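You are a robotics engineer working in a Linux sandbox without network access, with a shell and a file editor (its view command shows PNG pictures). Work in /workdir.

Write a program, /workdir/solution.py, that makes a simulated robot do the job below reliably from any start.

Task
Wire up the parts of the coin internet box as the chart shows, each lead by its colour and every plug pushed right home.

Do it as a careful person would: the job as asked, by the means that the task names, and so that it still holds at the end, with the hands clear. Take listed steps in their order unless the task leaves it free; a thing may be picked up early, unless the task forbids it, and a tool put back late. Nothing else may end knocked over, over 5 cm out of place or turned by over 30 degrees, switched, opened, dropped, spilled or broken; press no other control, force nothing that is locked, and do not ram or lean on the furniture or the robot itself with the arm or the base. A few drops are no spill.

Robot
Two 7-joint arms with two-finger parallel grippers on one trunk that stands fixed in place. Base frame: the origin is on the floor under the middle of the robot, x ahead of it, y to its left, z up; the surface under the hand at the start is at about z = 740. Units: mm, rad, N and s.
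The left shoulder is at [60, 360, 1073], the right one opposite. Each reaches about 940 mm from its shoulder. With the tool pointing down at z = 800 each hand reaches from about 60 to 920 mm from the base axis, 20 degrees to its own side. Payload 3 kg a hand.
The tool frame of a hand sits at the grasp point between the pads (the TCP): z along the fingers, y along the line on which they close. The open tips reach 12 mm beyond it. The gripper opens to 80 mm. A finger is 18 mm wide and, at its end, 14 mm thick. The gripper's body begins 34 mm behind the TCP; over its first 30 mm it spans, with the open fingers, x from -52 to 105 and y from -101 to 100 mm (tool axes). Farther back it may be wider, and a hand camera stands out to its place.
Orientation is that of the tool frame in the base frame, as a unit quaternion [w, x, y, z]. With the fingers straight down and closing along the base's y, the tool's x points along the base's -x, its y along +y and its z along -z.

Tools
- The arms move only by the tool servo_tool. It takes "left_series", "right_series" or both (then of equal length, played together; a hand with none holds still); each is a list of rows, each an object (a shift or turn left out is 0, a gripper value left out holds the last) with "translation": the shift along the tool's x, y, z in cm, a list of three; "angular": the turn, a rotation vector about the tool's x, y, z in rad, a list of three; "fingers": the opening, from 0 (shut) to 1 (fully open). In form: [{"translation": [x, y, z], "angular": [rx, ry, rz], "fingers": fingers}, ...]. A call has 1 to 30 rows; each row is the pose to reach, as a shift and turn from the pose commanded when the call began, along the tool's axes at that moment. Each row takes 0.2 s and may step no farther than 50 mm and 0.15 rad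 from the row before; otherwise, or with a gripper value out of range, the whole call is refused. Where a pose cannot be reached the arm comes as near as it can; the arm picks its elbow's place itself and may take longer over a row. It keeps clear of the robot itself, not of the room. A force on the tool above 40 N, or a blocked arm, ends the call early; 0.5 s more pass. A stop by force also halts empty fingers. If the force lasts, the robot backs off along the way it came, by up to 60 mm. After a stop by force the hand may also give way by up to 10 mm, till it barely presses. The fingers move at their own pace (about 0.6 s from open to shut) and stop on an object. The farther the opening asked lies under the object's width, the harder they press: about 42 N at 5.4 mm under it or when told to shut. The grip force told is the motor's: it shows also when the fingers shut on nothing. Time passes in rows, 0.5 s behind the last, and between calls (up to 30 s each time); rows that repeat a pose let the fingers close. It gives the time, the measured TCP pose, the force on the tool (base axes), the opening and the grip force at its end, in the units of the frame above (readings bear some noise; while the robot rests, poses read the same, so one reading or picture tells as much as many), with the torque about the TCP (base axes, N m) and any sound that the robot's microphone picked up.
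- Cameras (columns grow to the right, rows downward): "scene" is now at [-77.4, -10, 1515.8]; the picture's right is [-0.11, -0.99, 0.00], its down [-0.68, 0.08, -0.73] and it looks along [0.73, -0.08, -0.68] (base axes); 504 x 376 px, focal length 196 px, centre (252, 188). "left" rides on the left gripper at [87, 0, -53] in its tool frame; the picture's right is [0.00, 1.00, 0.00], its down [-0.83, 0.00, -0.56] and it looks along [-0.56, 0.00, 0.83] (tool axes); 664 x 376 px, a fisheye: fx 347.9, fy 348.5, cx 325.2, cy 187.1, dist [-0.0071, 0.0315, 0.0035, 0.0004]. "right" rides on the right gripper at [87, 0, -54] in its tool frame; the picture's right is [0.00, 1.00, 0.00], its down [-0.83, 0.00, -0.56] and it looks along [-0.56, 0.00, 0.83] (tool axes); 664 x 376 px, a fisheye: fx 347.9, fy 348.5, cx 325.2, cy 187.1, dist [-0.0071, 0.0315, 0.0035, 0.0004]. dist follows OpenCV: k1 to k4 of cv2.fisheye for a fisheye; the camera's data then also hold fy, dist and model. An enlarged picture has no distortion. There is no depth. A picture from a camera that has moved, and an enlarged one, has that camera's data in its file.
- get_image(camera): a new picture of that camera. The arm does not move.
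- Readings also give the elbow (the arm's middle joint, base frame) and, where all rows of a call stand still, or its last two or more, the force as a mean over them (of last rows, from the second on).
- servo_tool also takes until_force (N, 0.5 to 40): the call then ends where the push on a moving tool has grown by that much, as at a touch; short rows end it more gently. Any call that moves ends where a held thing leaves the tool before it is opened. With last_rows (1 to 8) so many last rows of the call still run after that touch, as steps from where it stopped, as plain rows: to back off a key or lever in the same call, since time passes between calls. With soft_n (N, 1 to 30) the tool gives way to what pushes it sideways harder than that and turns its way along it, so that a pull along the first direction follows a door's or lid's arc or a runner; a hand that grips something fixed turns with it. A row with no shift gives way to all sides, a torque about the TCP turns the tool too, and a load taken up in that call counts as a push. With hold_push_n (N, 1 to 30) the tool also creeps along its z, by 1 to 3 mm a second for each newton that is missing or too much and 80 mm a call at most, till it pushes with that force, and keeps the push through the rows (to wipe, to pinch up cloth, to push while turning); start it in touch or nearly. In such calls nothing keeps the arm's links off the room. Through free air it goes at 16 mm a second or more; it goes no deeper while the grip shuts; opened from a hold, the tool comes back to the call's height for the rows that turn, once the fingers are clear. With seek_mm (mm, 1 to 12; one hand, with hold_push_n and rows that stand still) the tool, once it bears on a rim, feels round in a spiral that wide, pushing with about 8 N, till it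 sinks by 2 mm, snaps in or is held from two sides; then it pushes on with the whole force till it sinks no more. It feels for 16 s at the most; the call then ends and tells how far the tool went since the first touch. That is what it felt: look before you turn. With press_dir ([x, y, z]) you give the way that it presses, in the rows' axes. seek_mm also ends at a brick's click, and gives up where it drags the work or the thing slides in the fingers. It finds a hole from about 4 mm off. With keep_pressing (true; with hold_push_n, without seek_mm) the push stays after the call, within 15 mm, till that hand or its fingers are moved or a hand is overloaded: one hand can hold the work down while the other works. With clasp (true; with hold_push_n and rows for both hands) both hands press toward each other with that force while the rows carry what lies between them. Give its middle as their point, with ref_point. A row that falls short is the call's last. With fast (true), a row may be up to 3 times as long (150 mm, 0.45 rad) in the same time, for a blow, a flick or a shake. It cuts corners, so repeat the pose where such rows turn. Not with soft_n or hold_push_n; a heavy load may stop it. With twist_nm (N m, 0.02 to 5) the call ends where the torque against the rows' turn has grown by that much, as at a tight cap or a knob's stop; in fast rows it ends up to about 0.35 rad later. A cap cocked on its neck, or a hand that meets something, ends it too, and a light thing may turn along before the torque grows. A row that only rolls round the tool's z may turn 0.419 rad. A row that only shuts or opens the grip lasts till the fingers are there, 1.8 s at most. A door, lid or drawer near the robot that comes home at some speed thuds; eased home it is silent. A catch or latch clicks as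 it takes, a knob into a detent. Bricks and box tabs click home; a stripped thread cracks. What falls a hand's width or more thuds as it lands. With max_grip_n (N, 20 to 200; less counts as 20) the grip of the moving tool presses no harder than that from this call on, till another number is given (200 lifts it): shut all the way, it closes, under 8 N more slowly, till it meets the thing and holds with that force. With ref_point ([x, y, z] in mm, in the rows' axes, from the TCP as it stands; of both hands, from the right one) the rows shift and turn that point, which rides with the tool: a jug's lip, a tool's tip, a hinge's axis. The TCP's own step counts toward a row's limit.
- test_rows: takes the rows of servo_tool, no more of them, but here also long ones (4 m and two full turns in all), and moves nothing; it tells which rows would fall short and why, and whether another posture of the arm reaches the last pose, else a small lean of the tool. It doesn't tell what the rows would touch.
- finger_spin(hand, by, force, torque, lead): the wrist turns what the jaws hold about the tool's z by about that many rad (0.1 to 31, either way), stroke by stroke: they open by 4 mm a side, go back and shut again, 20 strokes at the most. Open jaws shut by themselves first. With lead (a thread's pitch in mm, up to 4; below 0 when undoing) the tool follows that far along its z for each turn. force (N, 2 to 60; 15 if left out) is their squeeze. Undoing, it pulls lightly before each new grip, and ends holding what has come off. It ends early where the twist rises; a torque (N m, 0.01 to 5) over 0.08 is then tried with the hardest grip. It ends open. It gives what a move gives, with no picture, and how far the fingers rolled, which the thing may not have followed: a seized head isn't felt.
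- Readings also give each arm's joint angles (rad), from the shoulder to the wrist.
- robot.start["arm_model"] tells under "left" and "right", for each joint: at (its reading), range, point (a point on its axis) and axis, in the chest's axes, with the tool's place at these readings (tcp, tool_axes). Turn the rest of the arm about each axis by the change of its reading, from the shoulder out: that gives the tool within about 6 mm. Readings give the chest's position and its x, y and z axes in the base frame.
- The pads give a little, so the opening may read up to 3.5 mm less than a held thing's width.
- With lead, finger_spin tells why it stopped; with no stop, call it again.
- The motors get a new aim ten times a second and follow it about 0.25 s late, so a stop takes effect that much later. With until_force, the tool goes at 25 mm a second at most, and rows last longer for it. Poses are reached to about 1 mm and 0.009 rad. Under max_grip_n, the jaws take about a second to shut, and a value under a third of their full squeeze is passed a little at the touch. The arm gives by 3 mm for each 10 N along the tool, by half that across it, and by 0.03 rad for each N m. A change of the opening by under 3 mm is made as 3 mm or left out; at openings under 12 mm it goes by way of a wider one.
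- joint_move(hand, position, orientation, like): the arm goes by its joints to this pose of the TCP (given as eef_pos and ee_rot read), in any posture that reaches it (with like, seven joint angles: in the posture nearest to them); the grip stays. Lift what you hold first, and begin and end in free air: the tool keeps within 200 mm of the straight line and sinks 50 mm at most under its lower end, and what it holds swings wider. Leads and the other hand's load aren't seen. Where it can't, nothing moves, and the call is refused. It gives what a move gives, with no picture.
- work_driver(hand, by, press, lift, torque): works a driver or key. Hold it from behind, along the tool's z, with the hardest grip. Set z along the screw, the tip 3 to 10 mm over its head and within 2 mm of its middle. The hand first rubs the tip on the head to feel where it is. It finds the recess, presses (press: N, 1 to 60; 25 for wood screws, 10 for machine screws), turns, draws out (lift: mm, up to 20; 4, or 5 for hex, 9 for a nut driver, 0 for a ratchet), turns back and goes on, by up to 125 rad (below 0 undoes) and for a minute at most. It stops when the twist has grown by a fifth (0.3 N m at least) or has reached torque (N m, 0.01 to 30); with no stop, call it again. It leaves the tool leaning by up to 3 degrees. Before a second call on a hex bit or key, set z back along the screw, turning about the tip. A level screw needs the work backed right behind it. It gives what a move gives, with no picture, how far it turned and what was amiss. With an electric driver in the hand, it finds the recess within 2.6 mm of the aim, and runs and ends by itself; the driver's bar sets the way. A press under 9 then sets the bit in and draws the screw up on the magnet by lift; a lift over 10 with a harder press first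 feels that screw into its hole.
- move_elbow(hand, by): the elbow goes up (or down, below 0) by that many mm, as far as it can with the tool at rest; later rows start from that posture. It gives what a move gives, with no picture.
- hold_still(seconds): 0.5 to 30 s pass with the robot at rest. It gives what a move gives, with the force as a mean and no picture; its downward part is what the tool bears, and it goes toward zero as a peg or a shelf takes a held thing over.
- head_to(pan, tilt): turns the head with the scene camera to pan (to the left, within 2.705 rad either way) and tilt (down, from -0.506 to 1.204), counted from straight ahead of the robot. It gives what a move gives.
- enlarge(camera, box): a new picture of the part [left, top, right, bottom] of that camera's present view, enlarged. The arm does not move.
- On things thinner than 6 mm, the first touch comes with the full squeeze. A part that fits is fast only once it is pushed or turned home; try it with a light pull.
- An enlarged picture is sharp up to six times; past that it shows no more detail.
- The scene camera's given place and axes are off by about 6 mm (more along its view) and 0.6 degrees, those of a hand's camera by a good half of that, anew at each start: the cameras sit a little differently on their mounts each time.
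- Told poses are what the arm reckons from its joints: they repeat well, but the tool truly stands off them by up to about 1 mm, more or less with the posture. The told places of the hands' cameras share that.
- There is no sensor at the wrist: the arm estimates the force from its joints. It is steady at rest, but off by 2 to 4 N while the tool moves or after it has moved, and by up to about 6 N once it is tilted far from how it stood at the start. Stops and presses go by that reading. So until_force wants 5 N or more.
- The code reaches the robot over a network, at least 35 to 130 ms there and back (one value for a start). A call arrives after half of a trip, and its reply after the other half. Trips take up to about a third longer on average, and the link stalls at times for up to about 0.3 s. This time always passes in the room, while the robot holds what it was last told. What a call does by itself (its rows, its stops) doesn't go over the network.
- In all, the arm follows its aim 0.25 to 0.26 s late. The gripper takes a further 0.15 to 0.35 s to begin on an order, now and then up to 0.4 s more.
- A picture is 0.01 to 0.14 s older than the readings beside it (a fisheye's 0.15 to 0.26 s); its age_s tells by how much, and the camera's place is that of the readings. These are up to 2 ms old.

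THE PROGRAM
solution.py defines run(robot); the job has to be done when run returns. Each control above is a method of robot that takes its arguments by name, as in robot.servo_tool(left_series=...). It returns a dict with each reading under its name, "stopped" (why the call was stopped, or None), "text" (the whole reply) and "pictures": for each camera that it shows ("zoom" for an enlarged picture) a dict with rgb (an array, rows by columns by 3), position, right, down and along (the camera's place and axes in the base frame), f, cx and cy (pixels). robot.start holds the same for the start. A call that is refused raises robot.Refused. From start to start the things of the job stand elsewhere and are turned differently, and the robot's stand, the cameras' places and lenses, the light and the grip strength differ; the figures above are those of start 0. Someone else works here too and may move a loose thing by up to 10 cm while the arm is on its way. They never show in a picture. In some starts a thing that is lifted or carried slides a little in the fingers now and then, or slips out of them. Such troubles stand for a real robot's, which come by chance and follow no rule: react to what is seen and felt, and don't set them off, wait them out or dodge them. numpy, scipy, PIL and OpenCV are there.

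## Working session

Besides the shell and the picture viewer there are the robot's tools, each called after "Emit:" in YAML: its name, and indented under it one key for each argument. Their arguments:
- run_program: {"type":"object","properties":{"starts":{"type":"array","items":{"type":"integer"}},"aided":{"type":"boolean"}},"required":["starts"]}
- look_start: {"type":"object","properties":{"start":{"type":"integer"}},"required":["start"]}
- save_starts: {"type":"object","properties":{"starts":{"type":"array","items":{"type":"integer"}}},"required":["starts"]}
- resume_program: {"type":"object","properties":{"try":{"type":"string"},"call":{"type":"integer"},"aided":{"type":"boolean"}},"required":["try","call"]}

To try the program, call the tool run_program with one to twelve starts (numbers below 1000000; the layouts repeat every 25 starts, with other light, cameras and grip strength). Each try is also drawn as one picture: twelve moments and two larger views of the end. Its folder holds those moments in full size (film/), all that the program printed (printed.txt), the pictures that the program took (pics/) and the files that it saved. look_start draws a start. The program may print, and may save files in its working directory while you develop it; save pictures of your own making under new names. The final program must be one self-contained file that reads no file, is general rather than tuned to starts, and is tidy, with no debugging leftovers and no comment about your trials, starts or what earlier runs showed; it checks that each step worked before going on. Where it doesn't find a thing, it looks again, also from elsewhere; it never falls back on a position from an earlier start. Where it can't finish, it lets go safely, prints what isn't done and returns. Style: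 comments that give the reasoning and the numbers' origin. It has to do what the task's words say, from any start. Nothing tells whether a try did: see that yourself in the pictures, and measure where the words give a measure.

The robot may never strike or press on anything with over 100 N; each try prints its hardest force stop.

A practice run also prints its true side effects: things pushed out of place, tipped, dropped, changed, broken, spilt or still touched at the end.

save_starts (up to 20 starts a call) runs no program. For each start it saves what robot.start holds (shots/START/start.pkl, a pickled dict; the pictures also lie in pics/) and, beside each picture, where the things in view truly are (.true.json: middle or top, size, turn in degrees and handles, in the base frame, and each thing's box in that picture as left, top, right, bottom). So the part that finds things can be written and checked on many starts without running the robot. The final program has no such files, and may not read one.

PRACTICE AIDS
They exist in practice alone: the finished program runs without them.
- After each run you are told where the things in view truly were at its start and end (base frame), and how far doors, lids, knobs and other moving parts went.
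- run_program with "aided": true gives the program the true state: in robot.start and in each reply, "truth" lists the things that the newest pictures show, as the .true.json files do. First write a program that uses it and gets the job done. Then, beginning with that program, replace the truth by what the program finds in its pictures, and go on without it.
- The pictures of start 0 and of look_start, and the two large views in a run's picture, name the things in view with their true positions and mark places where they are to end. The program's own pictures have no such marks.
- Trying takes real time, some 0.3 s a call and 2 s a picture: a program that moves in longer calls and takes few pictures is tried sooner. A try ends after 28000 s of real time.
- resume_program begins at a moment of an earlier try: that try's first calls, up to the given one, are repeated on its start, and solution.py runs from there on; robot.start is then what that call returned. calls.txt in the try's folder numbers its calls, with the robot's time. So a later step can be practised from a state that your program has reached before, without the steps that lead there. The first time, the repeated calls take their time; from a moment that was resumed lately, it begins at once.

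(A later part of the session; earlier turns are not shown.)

View /workdir/dev/t.png

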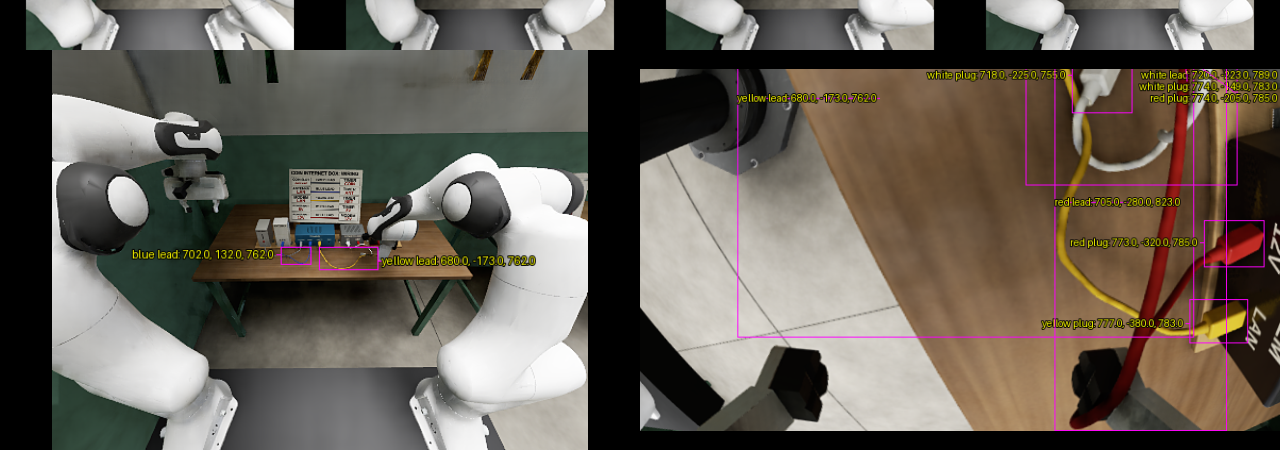

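```bash
cd /workdir && wc -l src/*.py && cat build.sh && cat src/7_work.py
```

```text
   196 src/1_things.py
   334 src/2_vision.py
   300 src/3_arms.py
   243 src/4_table.py
   145 src/5_ahead.py
   536 src/6_plan.py
   308 src/7_work.py
    65 src/9_dev.py
  2127 total
#!/bin/bash
# build.sh dev | final
cd /workdir
if [ "$1" = final ]; then cat src/[1-8]_*.py > solution.py; else cat src/[1-9]_*.py > solution.py; fi
python3 -c "import ast;ast.parse(open('solution.py').read())" && wc -l solution.py

# ---------------------------------------------------------------- the steps

GENTLE = (9.0, 18.0)  # N; pushes that leave the plug as it is in the jaws, even on a socket's rim
FIRM = (27.0, 33.0)  # N; a latch takes 5 to 25, a stop overshoots by 3, and the robot stops at 40
UNDER = 16.0  # a plug held this far under its socket leaves the socket in view
HIGH = 215.0  # from this height on, the whole hand is over the tallest box
MOST_STEPS = 50
# Ways to slip out from under a hooked lead, as changes of pose: back, to each side, and turning.
ESCAPES = ((-10, 0, 0, 0, 0), (-70, 0, 0, 0, 0), (-20, 90, 0, 0, 0), (-20, -150, 0, 0, 0),
           (-20, 60, 0, 50, -30), (0, 0, 0, -100, 0))


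def other(hand):
    return HANDS[1 - HANDS.index(hand)]


def parked(arms, hand):
    """High up before its own shoulder, out of the other arm's way."""
    return np.r_[-230.0, arms.shoulder(hand)[1] + 70 * SIDE[hand], 400.0, 0.0, -20.0]


def come_closer(arms, table, step):
    """Parks the other hand and looks at the grip from near by, as steeply as the arm's reach allows."""
    hand, spot = step.hand, np.r_[step.pose[:2], 6.0]
    views = [camera_facing(spot, 300, pitch, above=14) for pitch in (-12, -4, 4, 12, 20)]
    views = [np.r_[min(view[0], -70), view[1], max(view[2], HIGH), view[3:]] for view in views]
    view = min(views, key=lambda view: arms.strain(hand, view))
    arms.move({other(hand): [parked(arms, other(hand))]})
    arms.move({hand: [view]}, rest=True)
    if step.action != "press":
        table.look_closer(hand, spot, step.plug)


def check_reach(arms, step):
    goal = home_pose(step) if isinstance(step.goal, Socket) else step.goal
    if not arms.can_follow(step.hand, [way_down(step.pose)[0], step.pose, shifted(goal, x=-30, z=20), goal]):
        raise Setback(f"the {step.plug.colour} lead is out of the {step.hand} arm's reach")


def take(arms, step):
    """Comes down round the plug or cable, feeling its way, and shuts lightly.  Returns the opening."""
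    hand, above = step.hand, way_down(step.pose)
    arms.move({hand: [np.r_[min(above[0][0], OPEN_X - 25), above[0][1], HIGH, above[0][3:]]]}, step.opening, rest=True)
    arms.move({hand: above})
    # The pads should end a little over the table.  For a cable they go as low as they can,
    # which may be on another cable that runs under it.
    deeper, higher = (0.6, 6.0) if step.action in BY_CABLE else (0.0, 2.5)
    arms.feel(hand, shifted(step.pose, z=-deeper), TOUCH, 2.0)
    if arms.tool(hand)[0][2] > step.pose[2] + higher:
        raise Setback(f"the fingers landed on something by the {step.plug.colour} lead")
    return arms.grip(hand, 0, 20)


def reads_as(opening, width, tolerance):
    """Whether the jaws, at their full squeeze, hold a thing that wide.  The pads give 0.8."""
    return abs(opening + 0.8 - width) < tolerance


def put_down(arms, hand, pose, opening):
    """Lowers what the hand holds till it touches the table, and lets go."""
    arms.feel(hand, shifted(pose, z=0.5), TOUCH, 2.0)
    arms.grip(hand, opening)


def pinch_again(arms, step, rise):
    arms.grip(step.hand, step.opening, 20)
    arms.feel(step.hand, shifted(arms.pose(step.hand), z=rise), TOUCH, 2.0)
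    return arms.grip(step.hand, 0, 20)


def bend(arms, step):
    """Lifts a plug that lies on its side, turns it nose down and draws its cable taut, which bends that at the plug."""
    hand, (*way, bent, over, low) = step.hand, step.way
    take(arms, step)
    width = arms.grip(hand, 0)
    if not reads_as(width, step.plug.kind.height, 0.7):
        raise Setback(f"the {step.plug.colour} plug is no longer on its side")
    arms.move({hand: [*way, bent]}, until_force=SNAG)
    arms.feel(hand, shifted(bent, *(60 * facing(step.goal))), TOUCH, 2.0)
    arms.arrived(hand)
    arms.move({hand: [bent, over, low]})
    put_down(arms, hand, step.goal, step.opening + 10)  # with room to topple


def relocate(arms, step):
    """Moves a plug, by itself or by its cable.  A light grip is enough for that."""
    hand, width = step.hand, take(arms, step)
    # A pinch reads 27 on the body and up to 52 on tip and cone.  A cable reads 3, and its cone up to 8.
    # Tip and cone hold badly, so try for the body higher up, unless it lies on its side, with the tip as high.
    if width > 31 and step.action == "fetch":
        width = pinch_again(arms, step, 3.0)
        if width < 20:
            width = pinch_again(arms, step, -3.0)
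    if not (1 < width < (9 if step.action == "haul" else 6) if step.action in BY_CABLE else width > 20):
        raise Setback(f"the grip on the {step.plug.colour} lead reads {width:.1f} mm")
    arms.move({hand: step.way}, until_force=SNAG)
    put_down(arms, hand, step.goal, step.opening)


def push(arms, hand, home, forces):
    """Pushes the held plug toward home with one force after another; returns whether its latch clicked.

    A plug may sit some mm off along the fingers, so a push ends by force, not at a place.
    """
    def push_with(force, beyond):
        # The arm gives 1 mm for 3.3 N, so the hand itself never gets more than beyond past home.
        arms.feel(hand, shifted(home, x=beyond + force / 3.3), force, 13 / force)

    for force in forces:
        push_with(force, 4)
        if "snap" in str(arms.reading.get("heard")):
            push_with(np.clip(force, GENTLE[-1], FIRM[0]).item(), 6)  # it clicks 2 mm before it is right home
            return True
        if arms.opening(hand) < 8:
            raise Setback("the plug slipped out of the jaws")
    return False


def draw_back(arms, hand, x):
    """Draws the held plug straight back to that x, if it is farther in."""
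    pose = arms.pose(hand)
    if pose[0] > x + 3:
        arms.feel(hand, np.r_[x, pose[1:]], 35.0, 2.0)
        arms.arrived(hand)


def insert(arms, hand, homes, tip):
    """Feels for the hole at each of the home poses in turn; returns the one at which the plug latched, or None.

    On the rim a plug stops a tip's length short of home.  In the hole it gets as far
    as the latch, 4 to 6 mm short, and only there is it pushed firmly.
    """
    def poke(home):
        draw_back(arms, hand, home[0] - tip - 8)
        arms.move({hand: [shifted(home, x=-tip - 8)]})
        return push(arms, hand, home, GENTLE)

    shorts = []
    for home in homes:
        if poke(home):
            return home
        shorts.append(home[0] - arms.tool(hand)[0][0])
        if min(shorts) < max(tip, *shorts) - 2.5:
            deepest = homes[np.argmin(shorts)]
            return deepest if (deepest is not home and poke(deepest)) or push(arms, hand, deepest, FIRM) else None
    return None


def aim_at(arms, hand, plug, socket, hold, again):
    """Home poses to try, the likeliest first, from one picture of both the held plug and its socket."""
    (place, axes), pitch = arms.tool(hand), arms.pose(hand)[4]
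    view = arms.look(hand, seated(socket).place - (20, 0, 7), 26)
    target, hole = seated(socket).place, find_socket(view, socket, (3, 3))
    if hole is not None:
        target += hole - (0, socket.y, SOCKET_Z)
    held = Plug(plug.colour, plug.kind, place + axes @ hold, 0.0)
    rear = find_rear_edge(view, held)
    # A shadow can pass for the front edge.  If that has misled once, a raised plug's nose was on the table.
    front = 0.0 if again and rear > 2.5 else find_front_edge(view, held, socket, rear)
    # A plug whose cable held its back up was taken nose down; the hand leans to level it.
    # The two edges give the tilt about 1 degree too large, and a hole takes 3 degrees.
    droop = np.degrees(np.arctan((rear - front) / (2 * HALF_BODY - 1))) - 1
    droop = min(droop, 12) if droop > 3 else 0
    seen = pose_with(hold + (front + HALF_BODY * np.tan(np.radians(droop))) * axes[2], target, 0.0, pitch + droop)
    # The jaws centre a plug sideways, but its height in them may be 6 mm off.  In case
    # the picture misleads, other heights follow; a hole takes 1.5 mm either way.
    rises = sorted((front + 2.2 * n for n in range(-6, 7) if n or droop), key=abs)[:5]
    return [seen, *(pose_with(hold + rise * axes[2], target, 0.0, pitch) for rise in rises)]


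def plug_in(arms, step):
    """Takes a plug from the table, or one that is half in, and pushes it home."""
    hand, plug, socket = step.hand, step.plug, step.goal
    take(arms, step)  # a plug that lies tilted tumbles into place, which would jolt the hand at the full squeeze
    width = arms.grip(hand, 0)
    if not reads_as(width, plug.kind.width, 1.3):
        arms.tried.discard(socket)
        on_side = reads_as(width, plug.kind.height, 0.7)
        raise (OnItsSide if on_side else Setback)(f"the grip on the {plug.colour} plug reads {width:.1f} mm")
    hold = hold_of(plug, arms.pose(hand))
    home = pose_with(hold, seated(socket).place, 0.0, step.pose[4])
    ready = shifted(home, x=-plug.kind.tip - 8, z=-UNDER)
    if step.action == "plug in":
        arms.move({hand: way_to_socket(arms.pose(hand), ready)}, until_force=SNAG)
    latched_at = None
    if socket in arms.seated:  # a latch that still holds doesn't click again
        push(arms, hand, home, GENTLE + FIRM[:1])
        latched_at = home
    elif step.action == "press" and push(arms, hand, home, GENTLE + FIRM):
        latched_at = home
    for again in (False, True):
        if latched_at is None:
            draw_back(arms, hand, ready[0])
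            arms.move({hand: [ready]}, rest=True, until_force=SNAG)
            if abs(arms.opening(hand) - width) > 1:
                raise Setback(f"the {plug.colour} plug slipped")
            arms.tried.add(socket)
            latched_at = insert(arms, hand, aim_at(arms, hand, plug, socket, hold, again), plug.kind.tip)
    if latched_at is None:
        draw_back(arms, hand, ready[0])
        raise Setback(f"the {plug.colour} plug did not latch in {socket.name}")
    arms.seated.add(socket)
    arms.latches[socket] += 1
    # Take the push off before the jaws open, or the hand would spring into the box.
    arms.servo({hand: [np.r_[arms.tool(hand)[0][0] - 0.5, latched_at[1:]]] * 2})
    arms.grip(hand, plug.kind.width + 10)
    arms.move({hand: [shifted(arms.pose(hand), x=-3, z=14), shifted(arms.pose(hand), x=-15, z=35)]},
              but=socket, until_force=SNAG)


def let_go(arms, step):
    """After a setback: lays whatever the hand still holds back where it came from, and opens it."""
    hand, pose = step.hand, arms.pose(step.hand)
    if arms.reading[f"{hand}_gripper_force"] < 5:
        return
    rest = step.pose
    if step.action == "press":  # it came from the socket; it goes on the table before it
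        rest = np.r_[OPEN_X, rest[1], rest[2] - SOCKET_Z + 6.5, rest[3:]]
    try:
        if arms.opening(hand) > 1 and np.linalg.norm((pose - step.pose)[:3]) > 6:
            level = rest[2] + (CARRY if isinstance(step.goal, Socket) else SHIFT)
            out = np.r_[min(pose[0], -95 if abs(pose[3]) < 30 else OPEN_X - 8), pose[1], level, pose[3:]]
            over = room_to_turn(rest, level)
            if np.linalg.norm((pose - rest)[:2]) < 15:
                out = over = pose
            arms.move({hand: [out, over, *way_down(rest)[1:]]}, until_force=SNAG + 6)
            put_down(arms, hand, rest, step.opening)
    finally:
        arms.grip(hand, step.opening)


def lift_clear(arms, hand, force):
    """Takes an empty hand up out of the leads, unless one pulls on it with that force."""
    pose = arms.pose(hand)
    if pose[2] < 75:
        arms.move({hand: [shifted(pose, x=-3, z=14), np.r_[pose[0] - 10, pose[1], 80, pose[3:]]]}, until_force=force)
    if pose[2] < HIGH - 5:
        # Wide open, the fingers can't carry a plug off between them.
        top = np.r_[min(pose[0] - 20, OPEN_X - 25), pose[1], max(pose[2], 150), pose[3:]]
        arms.move({hand: [top, np.r_[top[:2], HIGH, top[3:]]]}, FULL_OPENING, until_force=force)


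def rise(arms, hand):
    """Lifts the hand clear.  If it has hooked a lead, it slackens that and slips out to some side."""
    for escape in ESCAPES:
        try:
            return lift_clear(arms, hand, SNAG)
        except Setback as setback:
            print("Setback:", setback)
        pose = arms.pose(hand)
        low = np.r_[pose[:2], min(pose[2] + 14, 85), pose[3:]]
        with contextlib.suppress(Setback):
            arms.move({hand: [low, low + escape]}, 30 if pose[2] > 75 else None, until_force=SNAG)
    return lift_clear(arms, hand, 30)  # at worst that pulls a plug out, which the next look shows


def stand_over_table(arms, postures):
    """Brings both hands to their survey poses, undoing any twist that the arms have taken on."""
    for hand in HANDS:
        rise(arms, hand)
    try:
        arms.move({hand: [survey_pose(hand)] for hand in HANDS}, FULL_OPENING, rest=True)
        twisted = [hand for hand in postures if np.abs(arms.joints(hand) - postures[hand]).max() > 1.0]
    except Setback:
        twisted = list(postures)
    for hand in twisted:
        arms.take_posture(hand, survey_pose(hand), postures[hand])
    if twisted:
        arms.move({hand: [survey_pose(hand)] for hand in HANDS}, rest=True)


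def wire_up(arms):
    arms.move({hand: [survey_pose(hand)] for hand in HANDS}, rest=True)
    postures, history, edge, idle = {hand: arms.joints(hand) for hand in HANDS}, [], None, 0
    while len(history) < MOST_STEPS and idle < 3:
        table = Table(arms, edge)
        planner, edge = Planner(table, history), table.edge
        step = planner.choose()
        if step is None and len(arms.seated) == len(SOCKETS):
            return
        if step is None:
            idle += 1
        else:
            try:
                come_closer(arms, table, step)
                step = planner.revise(step)
                check_reach(arms, step)
                {"plug in": plug_in, "press": plug_in, "bend": bend}.get(step.action, relocate)(arms, step)
            except (Setback, arms.robot.Refused) as setback:
                print("Setback:", setback)
                with contextlib.suppress(Setback):
                    let_go(arms, step)
                if isinstance(setback, OnItsSide):
                    step = step._replace(action="on its side")
            history.append(step)
        stand_over_table(arms, postures)


def run(robot):
    arms = Arms(robot)
    try:
        calibrate(arms)
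        wire_up(arms)
    except (Setback, robot.Refused) as setback:
        print("Stopped:", setback)
    undone = [socket.name for socket in SOCKETS if socket not in arms.seated]
    print("Not plugged in: " + ", ".join(undone) if undone else "All nine plugs are home.")
```

```bash
cd /workdir && cat src/5_ahead.py src/6_plan.py
```

```text
# -------------------------------------------------------------- looking ahead
# The order matters: a lead that is plugged in comes to lie over those that are still
# loose.  Cables are modelled as a few straight pieces on the table's plan.  Every
# place here may be an array of places, so that all spots for a plug are rated at once.

OPEN_X = -112.0  # from here outward the hand, 101 to each side, fits across any plug
KNEE_X = -125.0  # a plugged-in cable hangs straight out about this far before it bends aside
MOVE_COST = 3.5  # of moving a plug without plugging it in


def near_boxes(places):
    """Whether a plug there has to be fetched before it can be gripped by its sides."""
    return (places[..., 0] > OPEN_X + 6) & (places[..., 1] > -540) & (places[..., 1] < 400)


def ends_of(colour):
    """The y of a lead's left and right end when it is plugged in."""
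    return [GREY_OUTLET[1]] * (colour == "grey") + [socket.y for socket in SOCKETS if socket.colour == colour]


def loop_of(colour):
    (left, right), depth = ends_of(colour), LOOP_DEPTH[colour]
    bend = min((left - right) / 3, depth / 2)
    return np.array([(0, left), (bend - depth, left), (-depth, left - bend),
                     (-depth, right + bend), (bend - depth, right), (0, right)])


def in_loop(colour, places):
    """Whether places lie inside a short lead's loop, which hangs in the air and leaves no room for a hand."""
    left, right = ends_of(colour)
    inside = (places[..., 1] < left) & (places[..., 1] > right) & (places[..., 0] > -LOOP_DEPTH[colour])
    return inside & (colour != "yellow")


def tethered(place, post, length):
    """The place, drawn toward post till it is no farther from it than length."""
    way = place - post
    return post + way * np.minimum(1, length / (np.linalg.norm(way, axis=-1, keepdims=True) + 1e-9))


def shoved(place, post, length, slack):
    """Where a lead's loose end comes to lie with that length of cable between it and post.

    A taut cable draws it along.  One that gets more slack than it had is stiff enough
    to shove it aside, by about 0.6 of the gain and by 80 at most.
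    """
    way = place - post
    shove = np.clip(0.6 * (length - np.linalg.norm(way, axis=-1) - slack), 0, 80) * np.sign(way[..., 1])
    return tethered(place, post, length) + shove[..., None] * (0, 1)


def span_of(colour):
    """How far apart the middles of a lead's plugs can be."""
    return CABLE_LENGTH[colour] + 2 * (HALF_BODY + RELIEF)


def distance_to_line(place, corners):
    distances = []
    for a, b in zip(corners, corners[1:]):
        share = ((place - a) * (b - a)).sum(-1) / (((b - a) ** 2).sum(-1) + 1e-9)
        distances.append(np.linalg.norm(a + np.clip(share, 0, 1)[..., None] * (b - a) - place, axis=-1))
    return functools.reduce(np.minimum, distances)


def crosses(start, end, corners):
    """Whether the stretch from start to end crosses the line through the corners."""
    def side(a, b, place):
        return (b - a)[..., 0] * (place - a)[..., 1] > (b - a)[..., 1] * (place - a)[..., 0]

    return sum((side(a, b, start) != side(a, b, end)) & (side(start, end, a) != side(start, end, b))
               for a, b in zip(corners, corners[1:])) > 0


class Outlook:
    """The trouble still to come, if the loose plugs go in in the best order.

    places tells where the plug for each open socket lies, and on_top holds the
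    pairs of colours (upper, lower) of leads that lie across each other.
    """

    def __init__(self, places, on_top, edge):
        self.places, self.on_top, self.edge = places, on_top, edge
        self.leads = {colour: frozenset(socket for socket in places if socket.colour == colour)
                      for colour in CABLE_LENGTH}
        self.hindrance, self.upset, self.after = map(functools.cache, (self.hindrance, self.upset, self.after))

    def slack(self, colour):
        """Of a lead that has both ends loose."""
        one, twin = self.leads[colour]
        return span_of(colour) - np.linalg.norm(self.places[one] - self.places[twin], axis=-1)

    def line(self, colour, done, toward=None):
        """Corners of a lead's cable once its plugs in done are in.  It ends at the plug for toward."""
        loose = sorted(self.leads[colour] - done, key=lambda socket: socket == toward)
        if len(loose) != 1:
            return [self.places[socket] for socket in loose] or loop_of(colour)
        y = sum(ends_of(colour)) - loose[0].y
        knee, place = np.array([KNEE_X, y]), self.places[loose[0]]
        if done:
            place = shoved(place, knee, span_of(colour) - (HOME_X - KNEE_X), self.slack(colour))
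        return [np.array([0, y]), knee, place]

    def hindrance(self, socket, own_done, colour, done):
        """What the lead of that colour does to the plug for socket."""
        start, place = self.line(socket.colour, own_done, socket)[-2:]
        line, closed = self.line(colour, done), done == self.leads[colour]
        # The fingers that fetch a plug from by the boxes reach 50 to each side of it.
        covered = sum(near_boxes(place) * np.clip(3.3 - np.abs(place[..., 1] - end.y) / 20, 0, 1)
                      for end in SOCKETS if end.colour == colour and end not in self.leads[colour] - done)
        if colour == socket.colour:
            return 11.0 * covered
        on_top = (colour, socket.colour) in self.on_top
        cost = 2.5 * crosses(start, place, line) if on_top and not closed else 0.0  # it would be lifted too
        if done or closed:
            laid = line if closed else [*line[:2], tethered(line[2], line[1], 110)]  # the rest stays as it lies
            covered = covered + np.clip(2 - distance_to_line(place, laid) / 20, 0, 1) + closed * in_loop(colour, place)
            if done or on_top:  # carried over a cable that its own runs under, it would wind round it
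                cost = cost + 5.0 * (crosses(start, place, laid) & crosses(place, np.array([-20, socket.y]), laid))
        # Out in the open a covered plug can be drawn out by its cable; by the boxes, hardly.
        return cost + np.minimum(covered, 1) * np.where(near_boxes(place), 11.0, 6.0)

    def starting_with(self, socket, done=frozenset()):
        """The trouble to come if that plug, already within reach, is next."""
        own = self.leads[socket.colour]
        cost = sum(self.hindrance(socket, done & own, colour, done & lead) for colour, lead in self.leads.items())
        for twin in own - done - {socket}:
            cost = cost + self.upset(socket, twin)
        return cost + self.after(done | {socket})

    def upset(self, socket, twin):
        """What plugging in a lead's first end does to its twin."""
        _, knee, end = self.line(socket.colour, frozenset([socket]))
        place = self.places[twin]
        moved, before, after = (np.linalg.norm(way, axis=-1) for way in (end - place, place - knee, end - knee))
        # Moved, it may end anywhere, and shoved along the table's edge it may fall.  A twist in
        # the cable can roll it over, which does no harm if it is the round one.
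        falls = np.clip((after - before) / 40, 0, 1) * np.clip((self.edge + 48 - place[..., 0]) / 5, 0, 4)
        return moved / 120 + falls + 4.0 * (twin.kind == USB)

    def after(self, done=frozenset()):
        costs = [self.starting_with(socket, done) + MOVE_COST * near_boxes(place)
                 for socket, place in self.places.items() if socket not in done]
        return functools.reduce(np.minimum, costs) if costs else 0.0


# ------------------------------------------------------------------ planning

# pose and opening are those of the grip; goal is a socket, or the pose at which to let go, after the poses in way.
Step = namedtuple("Step", "cost action plug hand pose opening goal way", defaults=[()])

MARGIN = 1.3  # least gap to anything fixed; the calibrated hand is good to under 1 mm
CARRY = 62.0  # lift that takes a held plug over the seated ones, whose tops are at 50
SHIFT = 26.0  # lift that takes it over lying plugs; no more, since its cable drags what lies on it

# Side grips as (pitch, TCP behind the body's front, cost).  The hand leans so that it clears the
# boxes' faces, but beyond 33 its camera meets the table.  Only the steep grip clears the antenna.
SIDE_GRIPS = ((25, 18.0, 0.0), (28, 21.0, 0.3), (31, 23.8, 0.6))
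# Heights of the pads' lowest edge: deep for a firm hold, or just over a loose cable.
SIDE_HEIGHTS = ((2.8, 0.0), (4.8, 0.5))
# How much wider than the plug the jaws are opened.
SIDE_ROOMS = ((16, 0.0), (8, 0.6))
# End-to-end pinches as (extra yaw, pitch, the pads' lowest edge short of the plug's axis, cost).
# The steeper ones reach nearer the boxes; the last turn the camera away over their tops.
PINCHES = ((0, 25, 3.5, 0.0), (0, 29, 3.5, 0.3), (0, 33, 3.5, 0.8), (0, 33, 5.0, 1.5), (0, 35, 6.0, 2.5),
           (180, -33, 4.0, 3.0), (180, -36, 5.5, 3.5))
PINCH_HEIGHT, PINCH_OPENING = 8.8, 64.0  # the pads pass over cables, and round a plug 52 long
# A plug held end to end rolls as the hand's pitch changes; past 41 degrees it falls on its face.
ROLLS, ROLL_ANGLE = ((0, 33, 3.5, 0.0), (180, -37, 3.5, 0.0)), 70.0
# Held by its sides at this height and pitch, a plug stands square to its taut cable, which keeps 65 degrees of that.
BEND_HEIGHT, BEND_PITCH = 170.0, -45.0

# Places where a plug may be put, all within the survey's pictures.
SPOT_X, SPOT_Y = np.arange(-216.0, -7, 8), np.arange(-636.0, 441, 12)
SPOTS = np.array(list(itertools.product(SPOT_X, SPOT_Y)))


def nearest_spots(places):
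    return (np.abs(places[:, :1] - SPOT_X).argmin(1) * len(SPOT_Y) + np.abs(places[:, 1:2] - SPOT_Y).argmin(1))


def way_down(pose):
    """Waypoints to just over a grip, coming from the robot's side to stay off the boxes."""
    return [shifted(pose, x=-35, z=85), shifted(pose, x=-6, z=32), shifted(pose, z=15)]


def way_across(pose, goal):
    """From a grip on the table to just over the pose at which to let go."""
    way = [shifted(pose, x=-3, z=12), shifted(pose, x=-12, z=SHIFT)]
    if pose[0] > -53:  # straight out first, since turning takes room
        way.append(np.r_[-65.0, way[-1][1:]])
    return [*way, shifted(goal, z=SHIFT), shifted(goal, z=9)]


def room_to_turn(pose, height):
    """That pose at a height, and far enough out for the hand to turn and face the boxes.

    Turned beyond a right angle, its camera stands out toward them.
    """
    return np.r_[min(pose[0] - 6, OPEN_X - 8 - 0.6 * max(abs(pose[3]) - 90, 0)), pose[1], height, pose[3:]]


def way_to_socket(pose, ready):
    """From a side grip on the table to the pose ready in front of a socket."""
    over, before = room_to_turn(pose, pose[2] + CARRY), np.r_[-95.0, ready[1], pose[2] + CARRY, ready[3:]]
    return [shifted(pose, z=15), shifted(pose, x=-6, z=32), over, before, shifted(ready, x=-8, z=8), ready]


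def side_holds(action, plug, hands, goal=None):
    """Ways to take a plug by its sides, camera behind it."""
    for hand, askew, (pitch, back, lean_cost), (height, height_cost) in itertools.product(
            hands, (0, 12, -12, 24, -24), SIDE_GRIPS, SIDE_HEIGHTS):
        # The jaws square up a plug that lies askew, about the middle of the pads' touch.
        yaw = wrist_yaw(hand, plug.heading + askew)
        touch = plug.place + turn(plug.heading)[:, 0] * (HALF_BODY - back + 3)
        pose = pose_with(PAD_EDGE, (0, 0, height), yaw, pitch)
        pose[:2] = (touch - 3 * turn(yaw)[:, 0])[:2]
        for room, room_cost in SIDE_ROOMS:
            opening = plug.kind.width + room + 30 * abs(np.sin(np.radians(askew)))
            yield Step(lean_cost + height_cost + room_cost + (askew / 17) ** 2, action, plug, hand, pose, opening, goal)


def facing(pose):
    """The way that a plug points when it is held by its sides at that pose; the hand leans toward its cable."""
    return np.sign(pose[4]) * turn(pose[3])[:, 0]


def hold_of(plug, pose):
    """Where the middle of the plug is in the tool once the jaws have centred it."""
    return (plug.place - pose[:3]) @ tool_axes(pose) * (1, 0, 1)


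def home_pose(step):
    return pose_with(hold_of(step.plug, step.pose), seated(step.goal).place, 0.0, step.pose[4])


def heading_of(way):
    return np.degrees(np.arctan2(way[..., 1], way[..., 0]))


def run_of(cable, index):
    """The direction of a traced cable at one of its points."""
    way = cable[index + 2] - cable[max(index - 2, 0)]
    return way / np.linalg.norm(way)


def buckling(push):
    """The cost of pushing a cable that far along itself.  It follows a pull, but a push bends it in some direction."""
    return (np.clip(push - 20, 0, None) / 48) ** 2


def chain_of(cable, index, unseen):
    """Links of a cable from its point at index back to its plug.  unseen: cable between the two that wasn't traced."""
    beyond = np.linspace(0, unseen + HALF_BODY + RELIEF, int(unseen / 24) + 2)[1:]
    return [*cable[index::-4], *(cable[0] + np.outer(beyond, -run_of(cable, 0)))]


def trailing(chain, goals):
    """Where the far end of a chain ends up when its first link is drawn straight to each goal."""
    links = [np.tile(point, (len(goals), 1)) for point in chain]
    for share in np.linspace(0, 1, 13)[1:]:
        links[0] = chain[0] + share * (goals - chain[0])
        for n in range(1, len(chain)):
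            links[n] = tethered(links[n], links[n - 1], np.linalg.norm(chain[n] - chain[n - 1]))
    return links[-1]


def cheapest(steps, is_possible):
    return next(filter(is_possible, sorted(steps, key=lambda step: step.cost)), None)


class Planner:
    """Chooses the next step for one look at the table.

    Costs are in no unit: 1 is a slight drawback, and 10 a likely failure.
    """

    def __init__(self, table, history):
        self.table, self.arms, self.history = table, table.arms, history
        places = {socket: np.array([table.edge, socket.y]) for socket in table.open}  # for plugs not seen
        places.update({self.socket_for(plug): plug.place[:2].copy() for plug in table.plugs})
        on_top = {(colour, plug.colour) for plug in table.plugs for colour in table.lying_on(plug)}
        self.outlook = Outlook(places, on_top, table.edge)
        self.prospects = functools.cache(self.prospects)
        self.missing = list(self.missing_plugs())
        self.hanging = [plug for plug in self.missing if plug.place[0] < table.edge + 35]

    def socket_for(self, plug):
        """A lead's left plug goes to its left socket, so that the cable doesn't cross itself."""
        def alike(things):
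            return [thing for thing in things if (thing.colour, thing.kind) == (plug.colour, plug.kind)]

        sockets, twins = alike(self.table.open), [twin for twin in alike(self.table.plugs) if twin is not plug]
        if twins:
            return sockets[0] if plug.place[1] > twins[0].place[1] else sockets[-1]
        ahead = plug.place + 80 * turn(plug.heading)[:, 0]  # its unseen twin is more likely behind it
        return min(sockets, key=lambda socket: abs(socket.y - ahead[1]))
< truncated lines 297-454 >
...lace(cost=step.cost + costs[best] + self.arms.strain(step.hand, goal),
                                  goal=goal, way=way_across(step.pose, goal))
            if np.isfinite(whole.cost) and self.can_carry(whole):
                settled = Plug(plug.colour, plug.kind, (*SPOTS[best], plug.place[2]), heading + np.sign(heading) * 15)
                if any(self.arms.clearance(grip.pose, grip.opening) >= MARGIN
                       for grip in self.side_grips(settled, socket, HANDS)):
                    return whole
        return None

    def fetch(self, plug, hands=HANDS):
        """The best way to carry it to a better place, or None."""
        return self.first_with_goal(self.pinches("fetch", plug, hands, (90, -90), PINCHES, PINCH_HEIGHT),
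                                    self.with_resting_place)

    def roll(self, plug, hands=HANDS):
        """The best way to roll it off its side, or None.  If its cable has rolled it back, the other way."""
        side, height = 90 * (-1) ** self.count(plug, "roll"), plug.kind.width / 2 + 2.9  # the pads just miss the cone
        return self.first_with_goal(self.pinches("roll", plug, hands, [side], ROLLS, height), self.with_resting_place)

    def with_bend_goal(self, step):
        """A side grip with the best way to bend the cable at the plug, and the pose to put it down at, or None.

        The cable is drawn out straight, and as far across the other end's axis as the wrist
        turns, which spares that latch.  It is put down straight too, or it would spring away.
        """
        table, plug, pose = self.table, step.plug, step.pose
        anchor, place, length = table.anchor(plug.colour), plug.place[:2], CABLE_LENGTH[plug.colour]
        spare = length + HALF_BODY + RELIEF - np.linalg.norm(SPOTS - anchor[:2], axis=1)
        spots = SPOTS[(np.abs(spare - 40) < 6) & (SPOTS[:, 0] < OPEN_X - 20) & (SPOTS[:, 0] > table.edge + 60)]
        turns, askews = wrapped(heading_of(spots - anchor[:2]) - heading_of(facing(pose))), np.arange(-90, 91, 10)
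        costs = (self.mess(plug, spots) + table.hurdles(place, spots) + table.winds(plug, place, spots)
                 + np.where(np.abs(turns) < 140, (turns / 90) ** 2, np.inf))  # more might be the wrong way round
        costs, hold = costs[:, None] + (askews / 35) ** 2, hold_of(plug, pose)
        neck = hold - (HALF_BODY + RELIEF) * facing(pose) @ tool_axes(pose)
        slack = np.sqrt(length ** 2 - (BEND_HEIGHT - anchor[2]) ** 2) - 35
        for best, askew in sorted(np.ndindex(costs.shape), key=costs.__getitem__):
            yaw = pose[3] + turns[best] + askews[askew]
            goal = pose_with(hold, (*spots[best], plug.place[2]), yaw, pose[4])
            top = np.r_[(anchor + slack * facing(goal))[:2], BEND_HEIGHT]
            way = [shifted(pose, x=-3, z=12), shifted(pose, x=-12, z=45), pose_with(neck, top, yaw, pose[4]),
                   pose_with(neck, top, yaw, BEND_PITCH * np.sign(pose[4])), shifted(goal, z=45), shifted(goal, z=9)]
            cost = step.cost + costs[best, askew] + sum(self.arms.strain(step.hand, at) for at in (*way[2:4], goal))
            whole = step._replace(cost=cost, goal=goal, way=way)
            if np.isfinite(cost) and self.can_carry(whole):
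                return whole
        return None

    def bend(self, plug, hands=HANDS):
        """The best way to bend it nose down on its cable, or None.  The camera may be before or behind it."""
        steps = []
        for hand, (flip, lean) in itertools.product(hands, ((0, 1), (180, -1))):
            grips = []
            for step in side_holds("bend", plug, [hand]):
                pose = np.r_[step.pose[:3], wrist_yaw(hand, step.pose[3] + flip), lean * step.pose[4]]
                grips.append(step._replace(cost=step.cost + self.arms.strain(hand, pose), pose=pose))
            steps.append(self.first_with_goal([step for step in grips if np.isfinite(step.cost)], self.with_bend_goal))
        return cheapest(filter(None, steps), bool)

    def lay_flat(self, plug):
        """The best cure for a plug on its side, or None.

        A loose lead simply rolls over.  With its other end in, the cable would spring back.  But it keeps
        a sharp bend, and a bend can't stand upright on the table: it topples, and rolls the plug with it.
        """
        return (self.table.anchor(plug.colour) is not None and self.bend(plug)) or self.roll(plug)

    def cable_from(self, plug):
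        """Its cable as traced, and how much of it is unseen before that.  A plug that wasn't found has no match."""
        if plug.match:
            return self.table.cable_of(plug), 0.0
        cable = self.table.cable_to_missing(plug.colour)[::-1]
        return cable, max(CABLE_LENGTH[plug.colour] - len(cable) * STRIDE, 10)

    def cable_grips(self, action, plug, cable, hands):
        """Ways to take a cable that lies on the table, fingers upright; goal tells at which of its points."""
        # The nearer to its plug, the surer the result, above all if the plug is to be lifted.
        indices, far = (range(3, 50, 2), 60) if action == "tug" else ((0, 1, 2, *range(3, 30, 2)), 15)
        for index, hand, flip, askew in itertools.product(indices, hands, (0, 180), (0, 25, -25)):
            if index < len(cable) - 2 and self.table.gaps[tint(plug.colour)][cells(cable[index])] < 1:
                yaw = wrist_yaw(hand, heading_of(run_of(cable, index)) + 180 + flip + askew)
                pose = np.r_[cable[index], PAD_EDGE[2] + MARGIN + 0.1, yaw, 0.0]
                cost = index * STRIDE / far + (askew / 25) ** 2 + self.arms.strain(hand, pose)
                if np.isfinite(cost) and pose[0] > self.table.edge:
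                    yield Step(cost, action, plug, hand, pose, 24.0, index)
                    if not askew:
                        yield Step(cost + 0.8, action, plug, hand, pose, 14.0, index)

    def with_tug_goal(self, step, cable, unseen):
        """A cable grip with the best pose to draw it to, or None."""
        plug, index, start = step.plug, step.goal, step.pose[:2]
        chain, run = chain_of(cable, index, unseen), run_of(cable, index)
        goals = SPOTS[::2][(np.linalg.norm(SPOTS[::2] - start, axis=1) < 260) & (np.abs(SPOTS[::2, 1] + 80) < 480)]
        ways, length = goals - start, CABLE_LENGTH[plug.colour] - index * STRIDE - unseen
        swings = np.clip(wrapped(heading_of(ways) - heading_of(run)), -50, 50)  # the jaws turn toward the pull
        # What trails is less sure than what is carried, so the goal has to be good for a tenth more or less.
        costs = (np.mean([self.spot_costs(plug, trailing(chain, start + share * ways)) for share in (0.9, 1.1)], 0)
                 + self.carry_costs(plug, start, goals, length)
                 + buckling(0.7 * ways @ run) + np.clip(-ways @ run, 0, None) / 15  # and the plug isn't pushed
                 + self.table.hurdles(start, goals))
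        # The next 100 of cable stand stiffly ahead of the jaws.  If a loose plug goes
        # over the edge that way, it takes the whole lead with it once that is let go.
        ahead = min(length + 2 * HALF_BODY + RELIEF, 100) * (self.table.anchor(plug.colour) is None)
        outward = np.clip(-ahead * np.cos(np.radians(heading_of(run) + swings)), 0, None)
        costs[goals[:, 0] - outward < self.table.edge + 40] = np.inf
        for best in np.argsort(costs)[:150]:
            goal = np.r_[goals[best], step.pose[2] + 3, step.pose[3] + swings[best], 0.0]
            whole = step._replace(cost=step.cost + costs[best] + self.arms.strain(step.hand, goal),
                                  goal=goal, way=way_across(step.pose, goal))
            if np.isfinite(whole.cost) and self.can_carry(whole):
                return whole
        return None

    def tug(self, plug, hands=HANDS):
        """The best way to draw it into the open by its cable, or None."""
        cable, unseen = self.cable_from(plug)
        return self.first_with_goal(self.cable_grips("tug", plug, cable, hands),
                                    lambda step: self.with_tug_goal(step, cable, unseen))

    def with_haul_goal(self, step, cable, unseen):
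        """A cable grip with the best way to haul up the plug that hangs from it, or None.

        Merely drawn, the plug would slide along the edge.  So it is lifted till it dangles.  Lowered
        straight, its stiff cable would push it off again, so the hand comes down in an arc that drags it.
        That leaves slack ahead of the jaws, which they turn toward the boxes.
        """
        plug, index, start = step.plug, step.goal, step.pose[:2]
        run, length = run_of(cable, index), CABLE_LENGTH[plug.colour] - index * STRIDE - unseen
        lift, side = min(index * STRIDE + unseen + HALF_BODY + RELIEF, 300), np.copysign(1, run[1])
        spots = SPOTS[~near_boxes(SPOTS) & (SPOTS[:, 0] > self.table.edge + 85)]
        spots = spots[np.abs(spots[:, 1] - start[1]) < 260]
        tops, middles, goals = (spots + (0, share * side * lift) for share in (-0.1, 0.65, 1))
        costs = (self.spot_costs(plug, spots) + self.carry_costs(plug, start, goals, length)
                 + self.tether(plug.colour, tops, lift, length) + buckling(0.7 * (goals - start) @ run)
                 + np.abs(tops[:, 1] - start[1]) / 100)
        yaw = step.pose[3] + wrapped(side * (90 - min(lift / 5, 30)) - heading_of(run))
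        for best in np.argsort(costs)[:150]:
            top, middle, goal = (np.r_[place[best], step.pose[2] + z, yaw, 0.0]
                                 for place, z in ((tops, lift + 10), (middles, 0.65 * lift), (goals, 3)))
            way = [shifted(step.pose, z=12), shifted(step.pose, z=45), top, middle, shifted(goal, z=9)]
            whole = step._replace(cost=step.cost + costs[best] + self.arms.strain(step.hand, goal), goal=goal, way=way)
            if np.isfinite(whole.cost) and self.can_carry(whole):
                return whole
        return None

    def haul(self, plug, hands=HANDS):
        """The best way to bring it back from over the table's edge, or None."""
        cable, unseen = self.cable_from(plug)
        return self.first_with_goal(self.cable_grips("haul", plug, cable, hands),
                                    lambda step: self.with_haul_goal(step, cable, unseen))

    def missing_plugs(self):
        """A stand-in, where its cable was last seen, for each plug that should lie loose and wasn't found."""
        found = {self.socket_for(plug) for plug in self.table.plugs}
        for colour, socket in {socket.colour: socket for socket in self.table.open if socket not in found}.items():
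            cable = self.table.cable_to_missing(colour)
            if len(cable) > 2:
                yield Plug(colour, socket.kind, (*cable[-1], 6.0), 0.0)

    # The choice.

    def brink(self, plug):
        """How urgent it is to get that plug away from the table's edge.  If it falls, a loose lead may follow."""
        over = max(self.table.edge + 22 - plug.place[0], 0)
        return 6 + over if over and self.table.anchor(plug.colour) is None else over / 2

    def peril(self, plug):
        """How urgent it is to plug it in.

        A short lead that is in at one end can't fall, nor hang beyond a haul's reach.  The long one still can.
        """
        table, colour = self.table, plug.colour
        if table.anchor(colour) is not None or colour == "yellow":
            return self.brink(plug)
        return max(25 * any(twin.colour == colour for twin in self.hanging), 5 * len(table.at_edge(colour)[:1]),
                   *(self.brink(end) for end in table.plugs if end.colour == colour))

    def choose(self):
        """The best step of all, or None."""
        table, outlook = self.table, self.outlook
        options = [(-20, self.press(socket)) for socket in table.half_in]
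        # A plug that hangs comes first, but the more cable hangs with it, the less sure is the haul.
        options += [(min(self.cable_from(plug)[1] / 10, 15) - 30, self.haul(plug)) for plug in self.hanging]
        # A plug that is hidden may yet be uncovered, and one under another lead had better wait.
        options += [(8, self.tug(plug)) for plug in self.missing if plug not in self.hanging]
        stuck = set()
        for plug in table.plugs:
            socket, step = self.socket_for(plug), None if self.on_its_side(plug) else self.plug_in(plug)
            trouble = outlook.starting_with(socket) - outlook.after()
            trouble += table.winds(plug, plug.place[:2], (-95, socket.y), (-30, socket.y))
            options.append((trouble + 8 * plug.covered - self.peril(plug), step))
            if step is None or step.cost > 5:
                stuck.add(plug)

        def best():
            return min(((rank + step.cost, step) for rank, step in options if step),
                       key=lambda pair: pair[0], default=(np.inf, None))

        for plug in table.plugs:
            # A move that has to be made anyway is no loss; by the boxes, the outlook already counts it.
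            # Every move of a lead makes the next one dearer, so that they come to an end.  And a lead
            # that is let go while its other end hangs may slide off the table.
            moves = sum(step.plug.colour == plug.colour and step.action != "plug in" for step in self.history)
            brink, wait = self.brink(plug), 8 * plug.covered
            rank = (MOVE_COST * (plug not in stuck or near_boxes(plug.place)) + moves / 2 - brink
                    + 20 * any(twin.colour == plug.colour for twin in self.hanging))
            if rank + self.prospects(self.socket_for(plug)).min() < best()[0] - 1:
                step = self.lay_flat(plug) if self.on_its_side(plug) else self.fetch(plug)
                if step and (plug in stuck or step.cost + wait < brink - 1):  # unless it has to be, only for a gain
                    options.append((rank + wait, step))
                if plug in stuck or brink > 6:
                    options.append((rank + (6 if self.on_its_side(plug) else 1.5), self.tug(plug)))
        return best()[1]

    def revise(self, step):
        """The same kind of step by the same hand, planned again on what a closer look showed."""
        if step.action == "press":
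            return step
        again = getattr(self, step.action.replace(" ", "_"))(step.plug, [step.hand])
        if again is None and step.action in BY_CABLE:
            # A cable in the air shows elsewhere from near by, which breaks its trace.
            place = self.table.nearest_on_cable(step.plug.colour, step.pose[:2])
            if place is not None and self.fits(np.r_[place, step.pose[2:]], step.opening):
                return step._replace(pose=np.r_[place, step.pose[2:]])
        if again is None or (again.cost > step.cost + 6 and not self.past(step.plug, step.action)):
            raise Setback(f"from near by, the {step.plug.colour} lead can't be gripped as planned")
        return again
```

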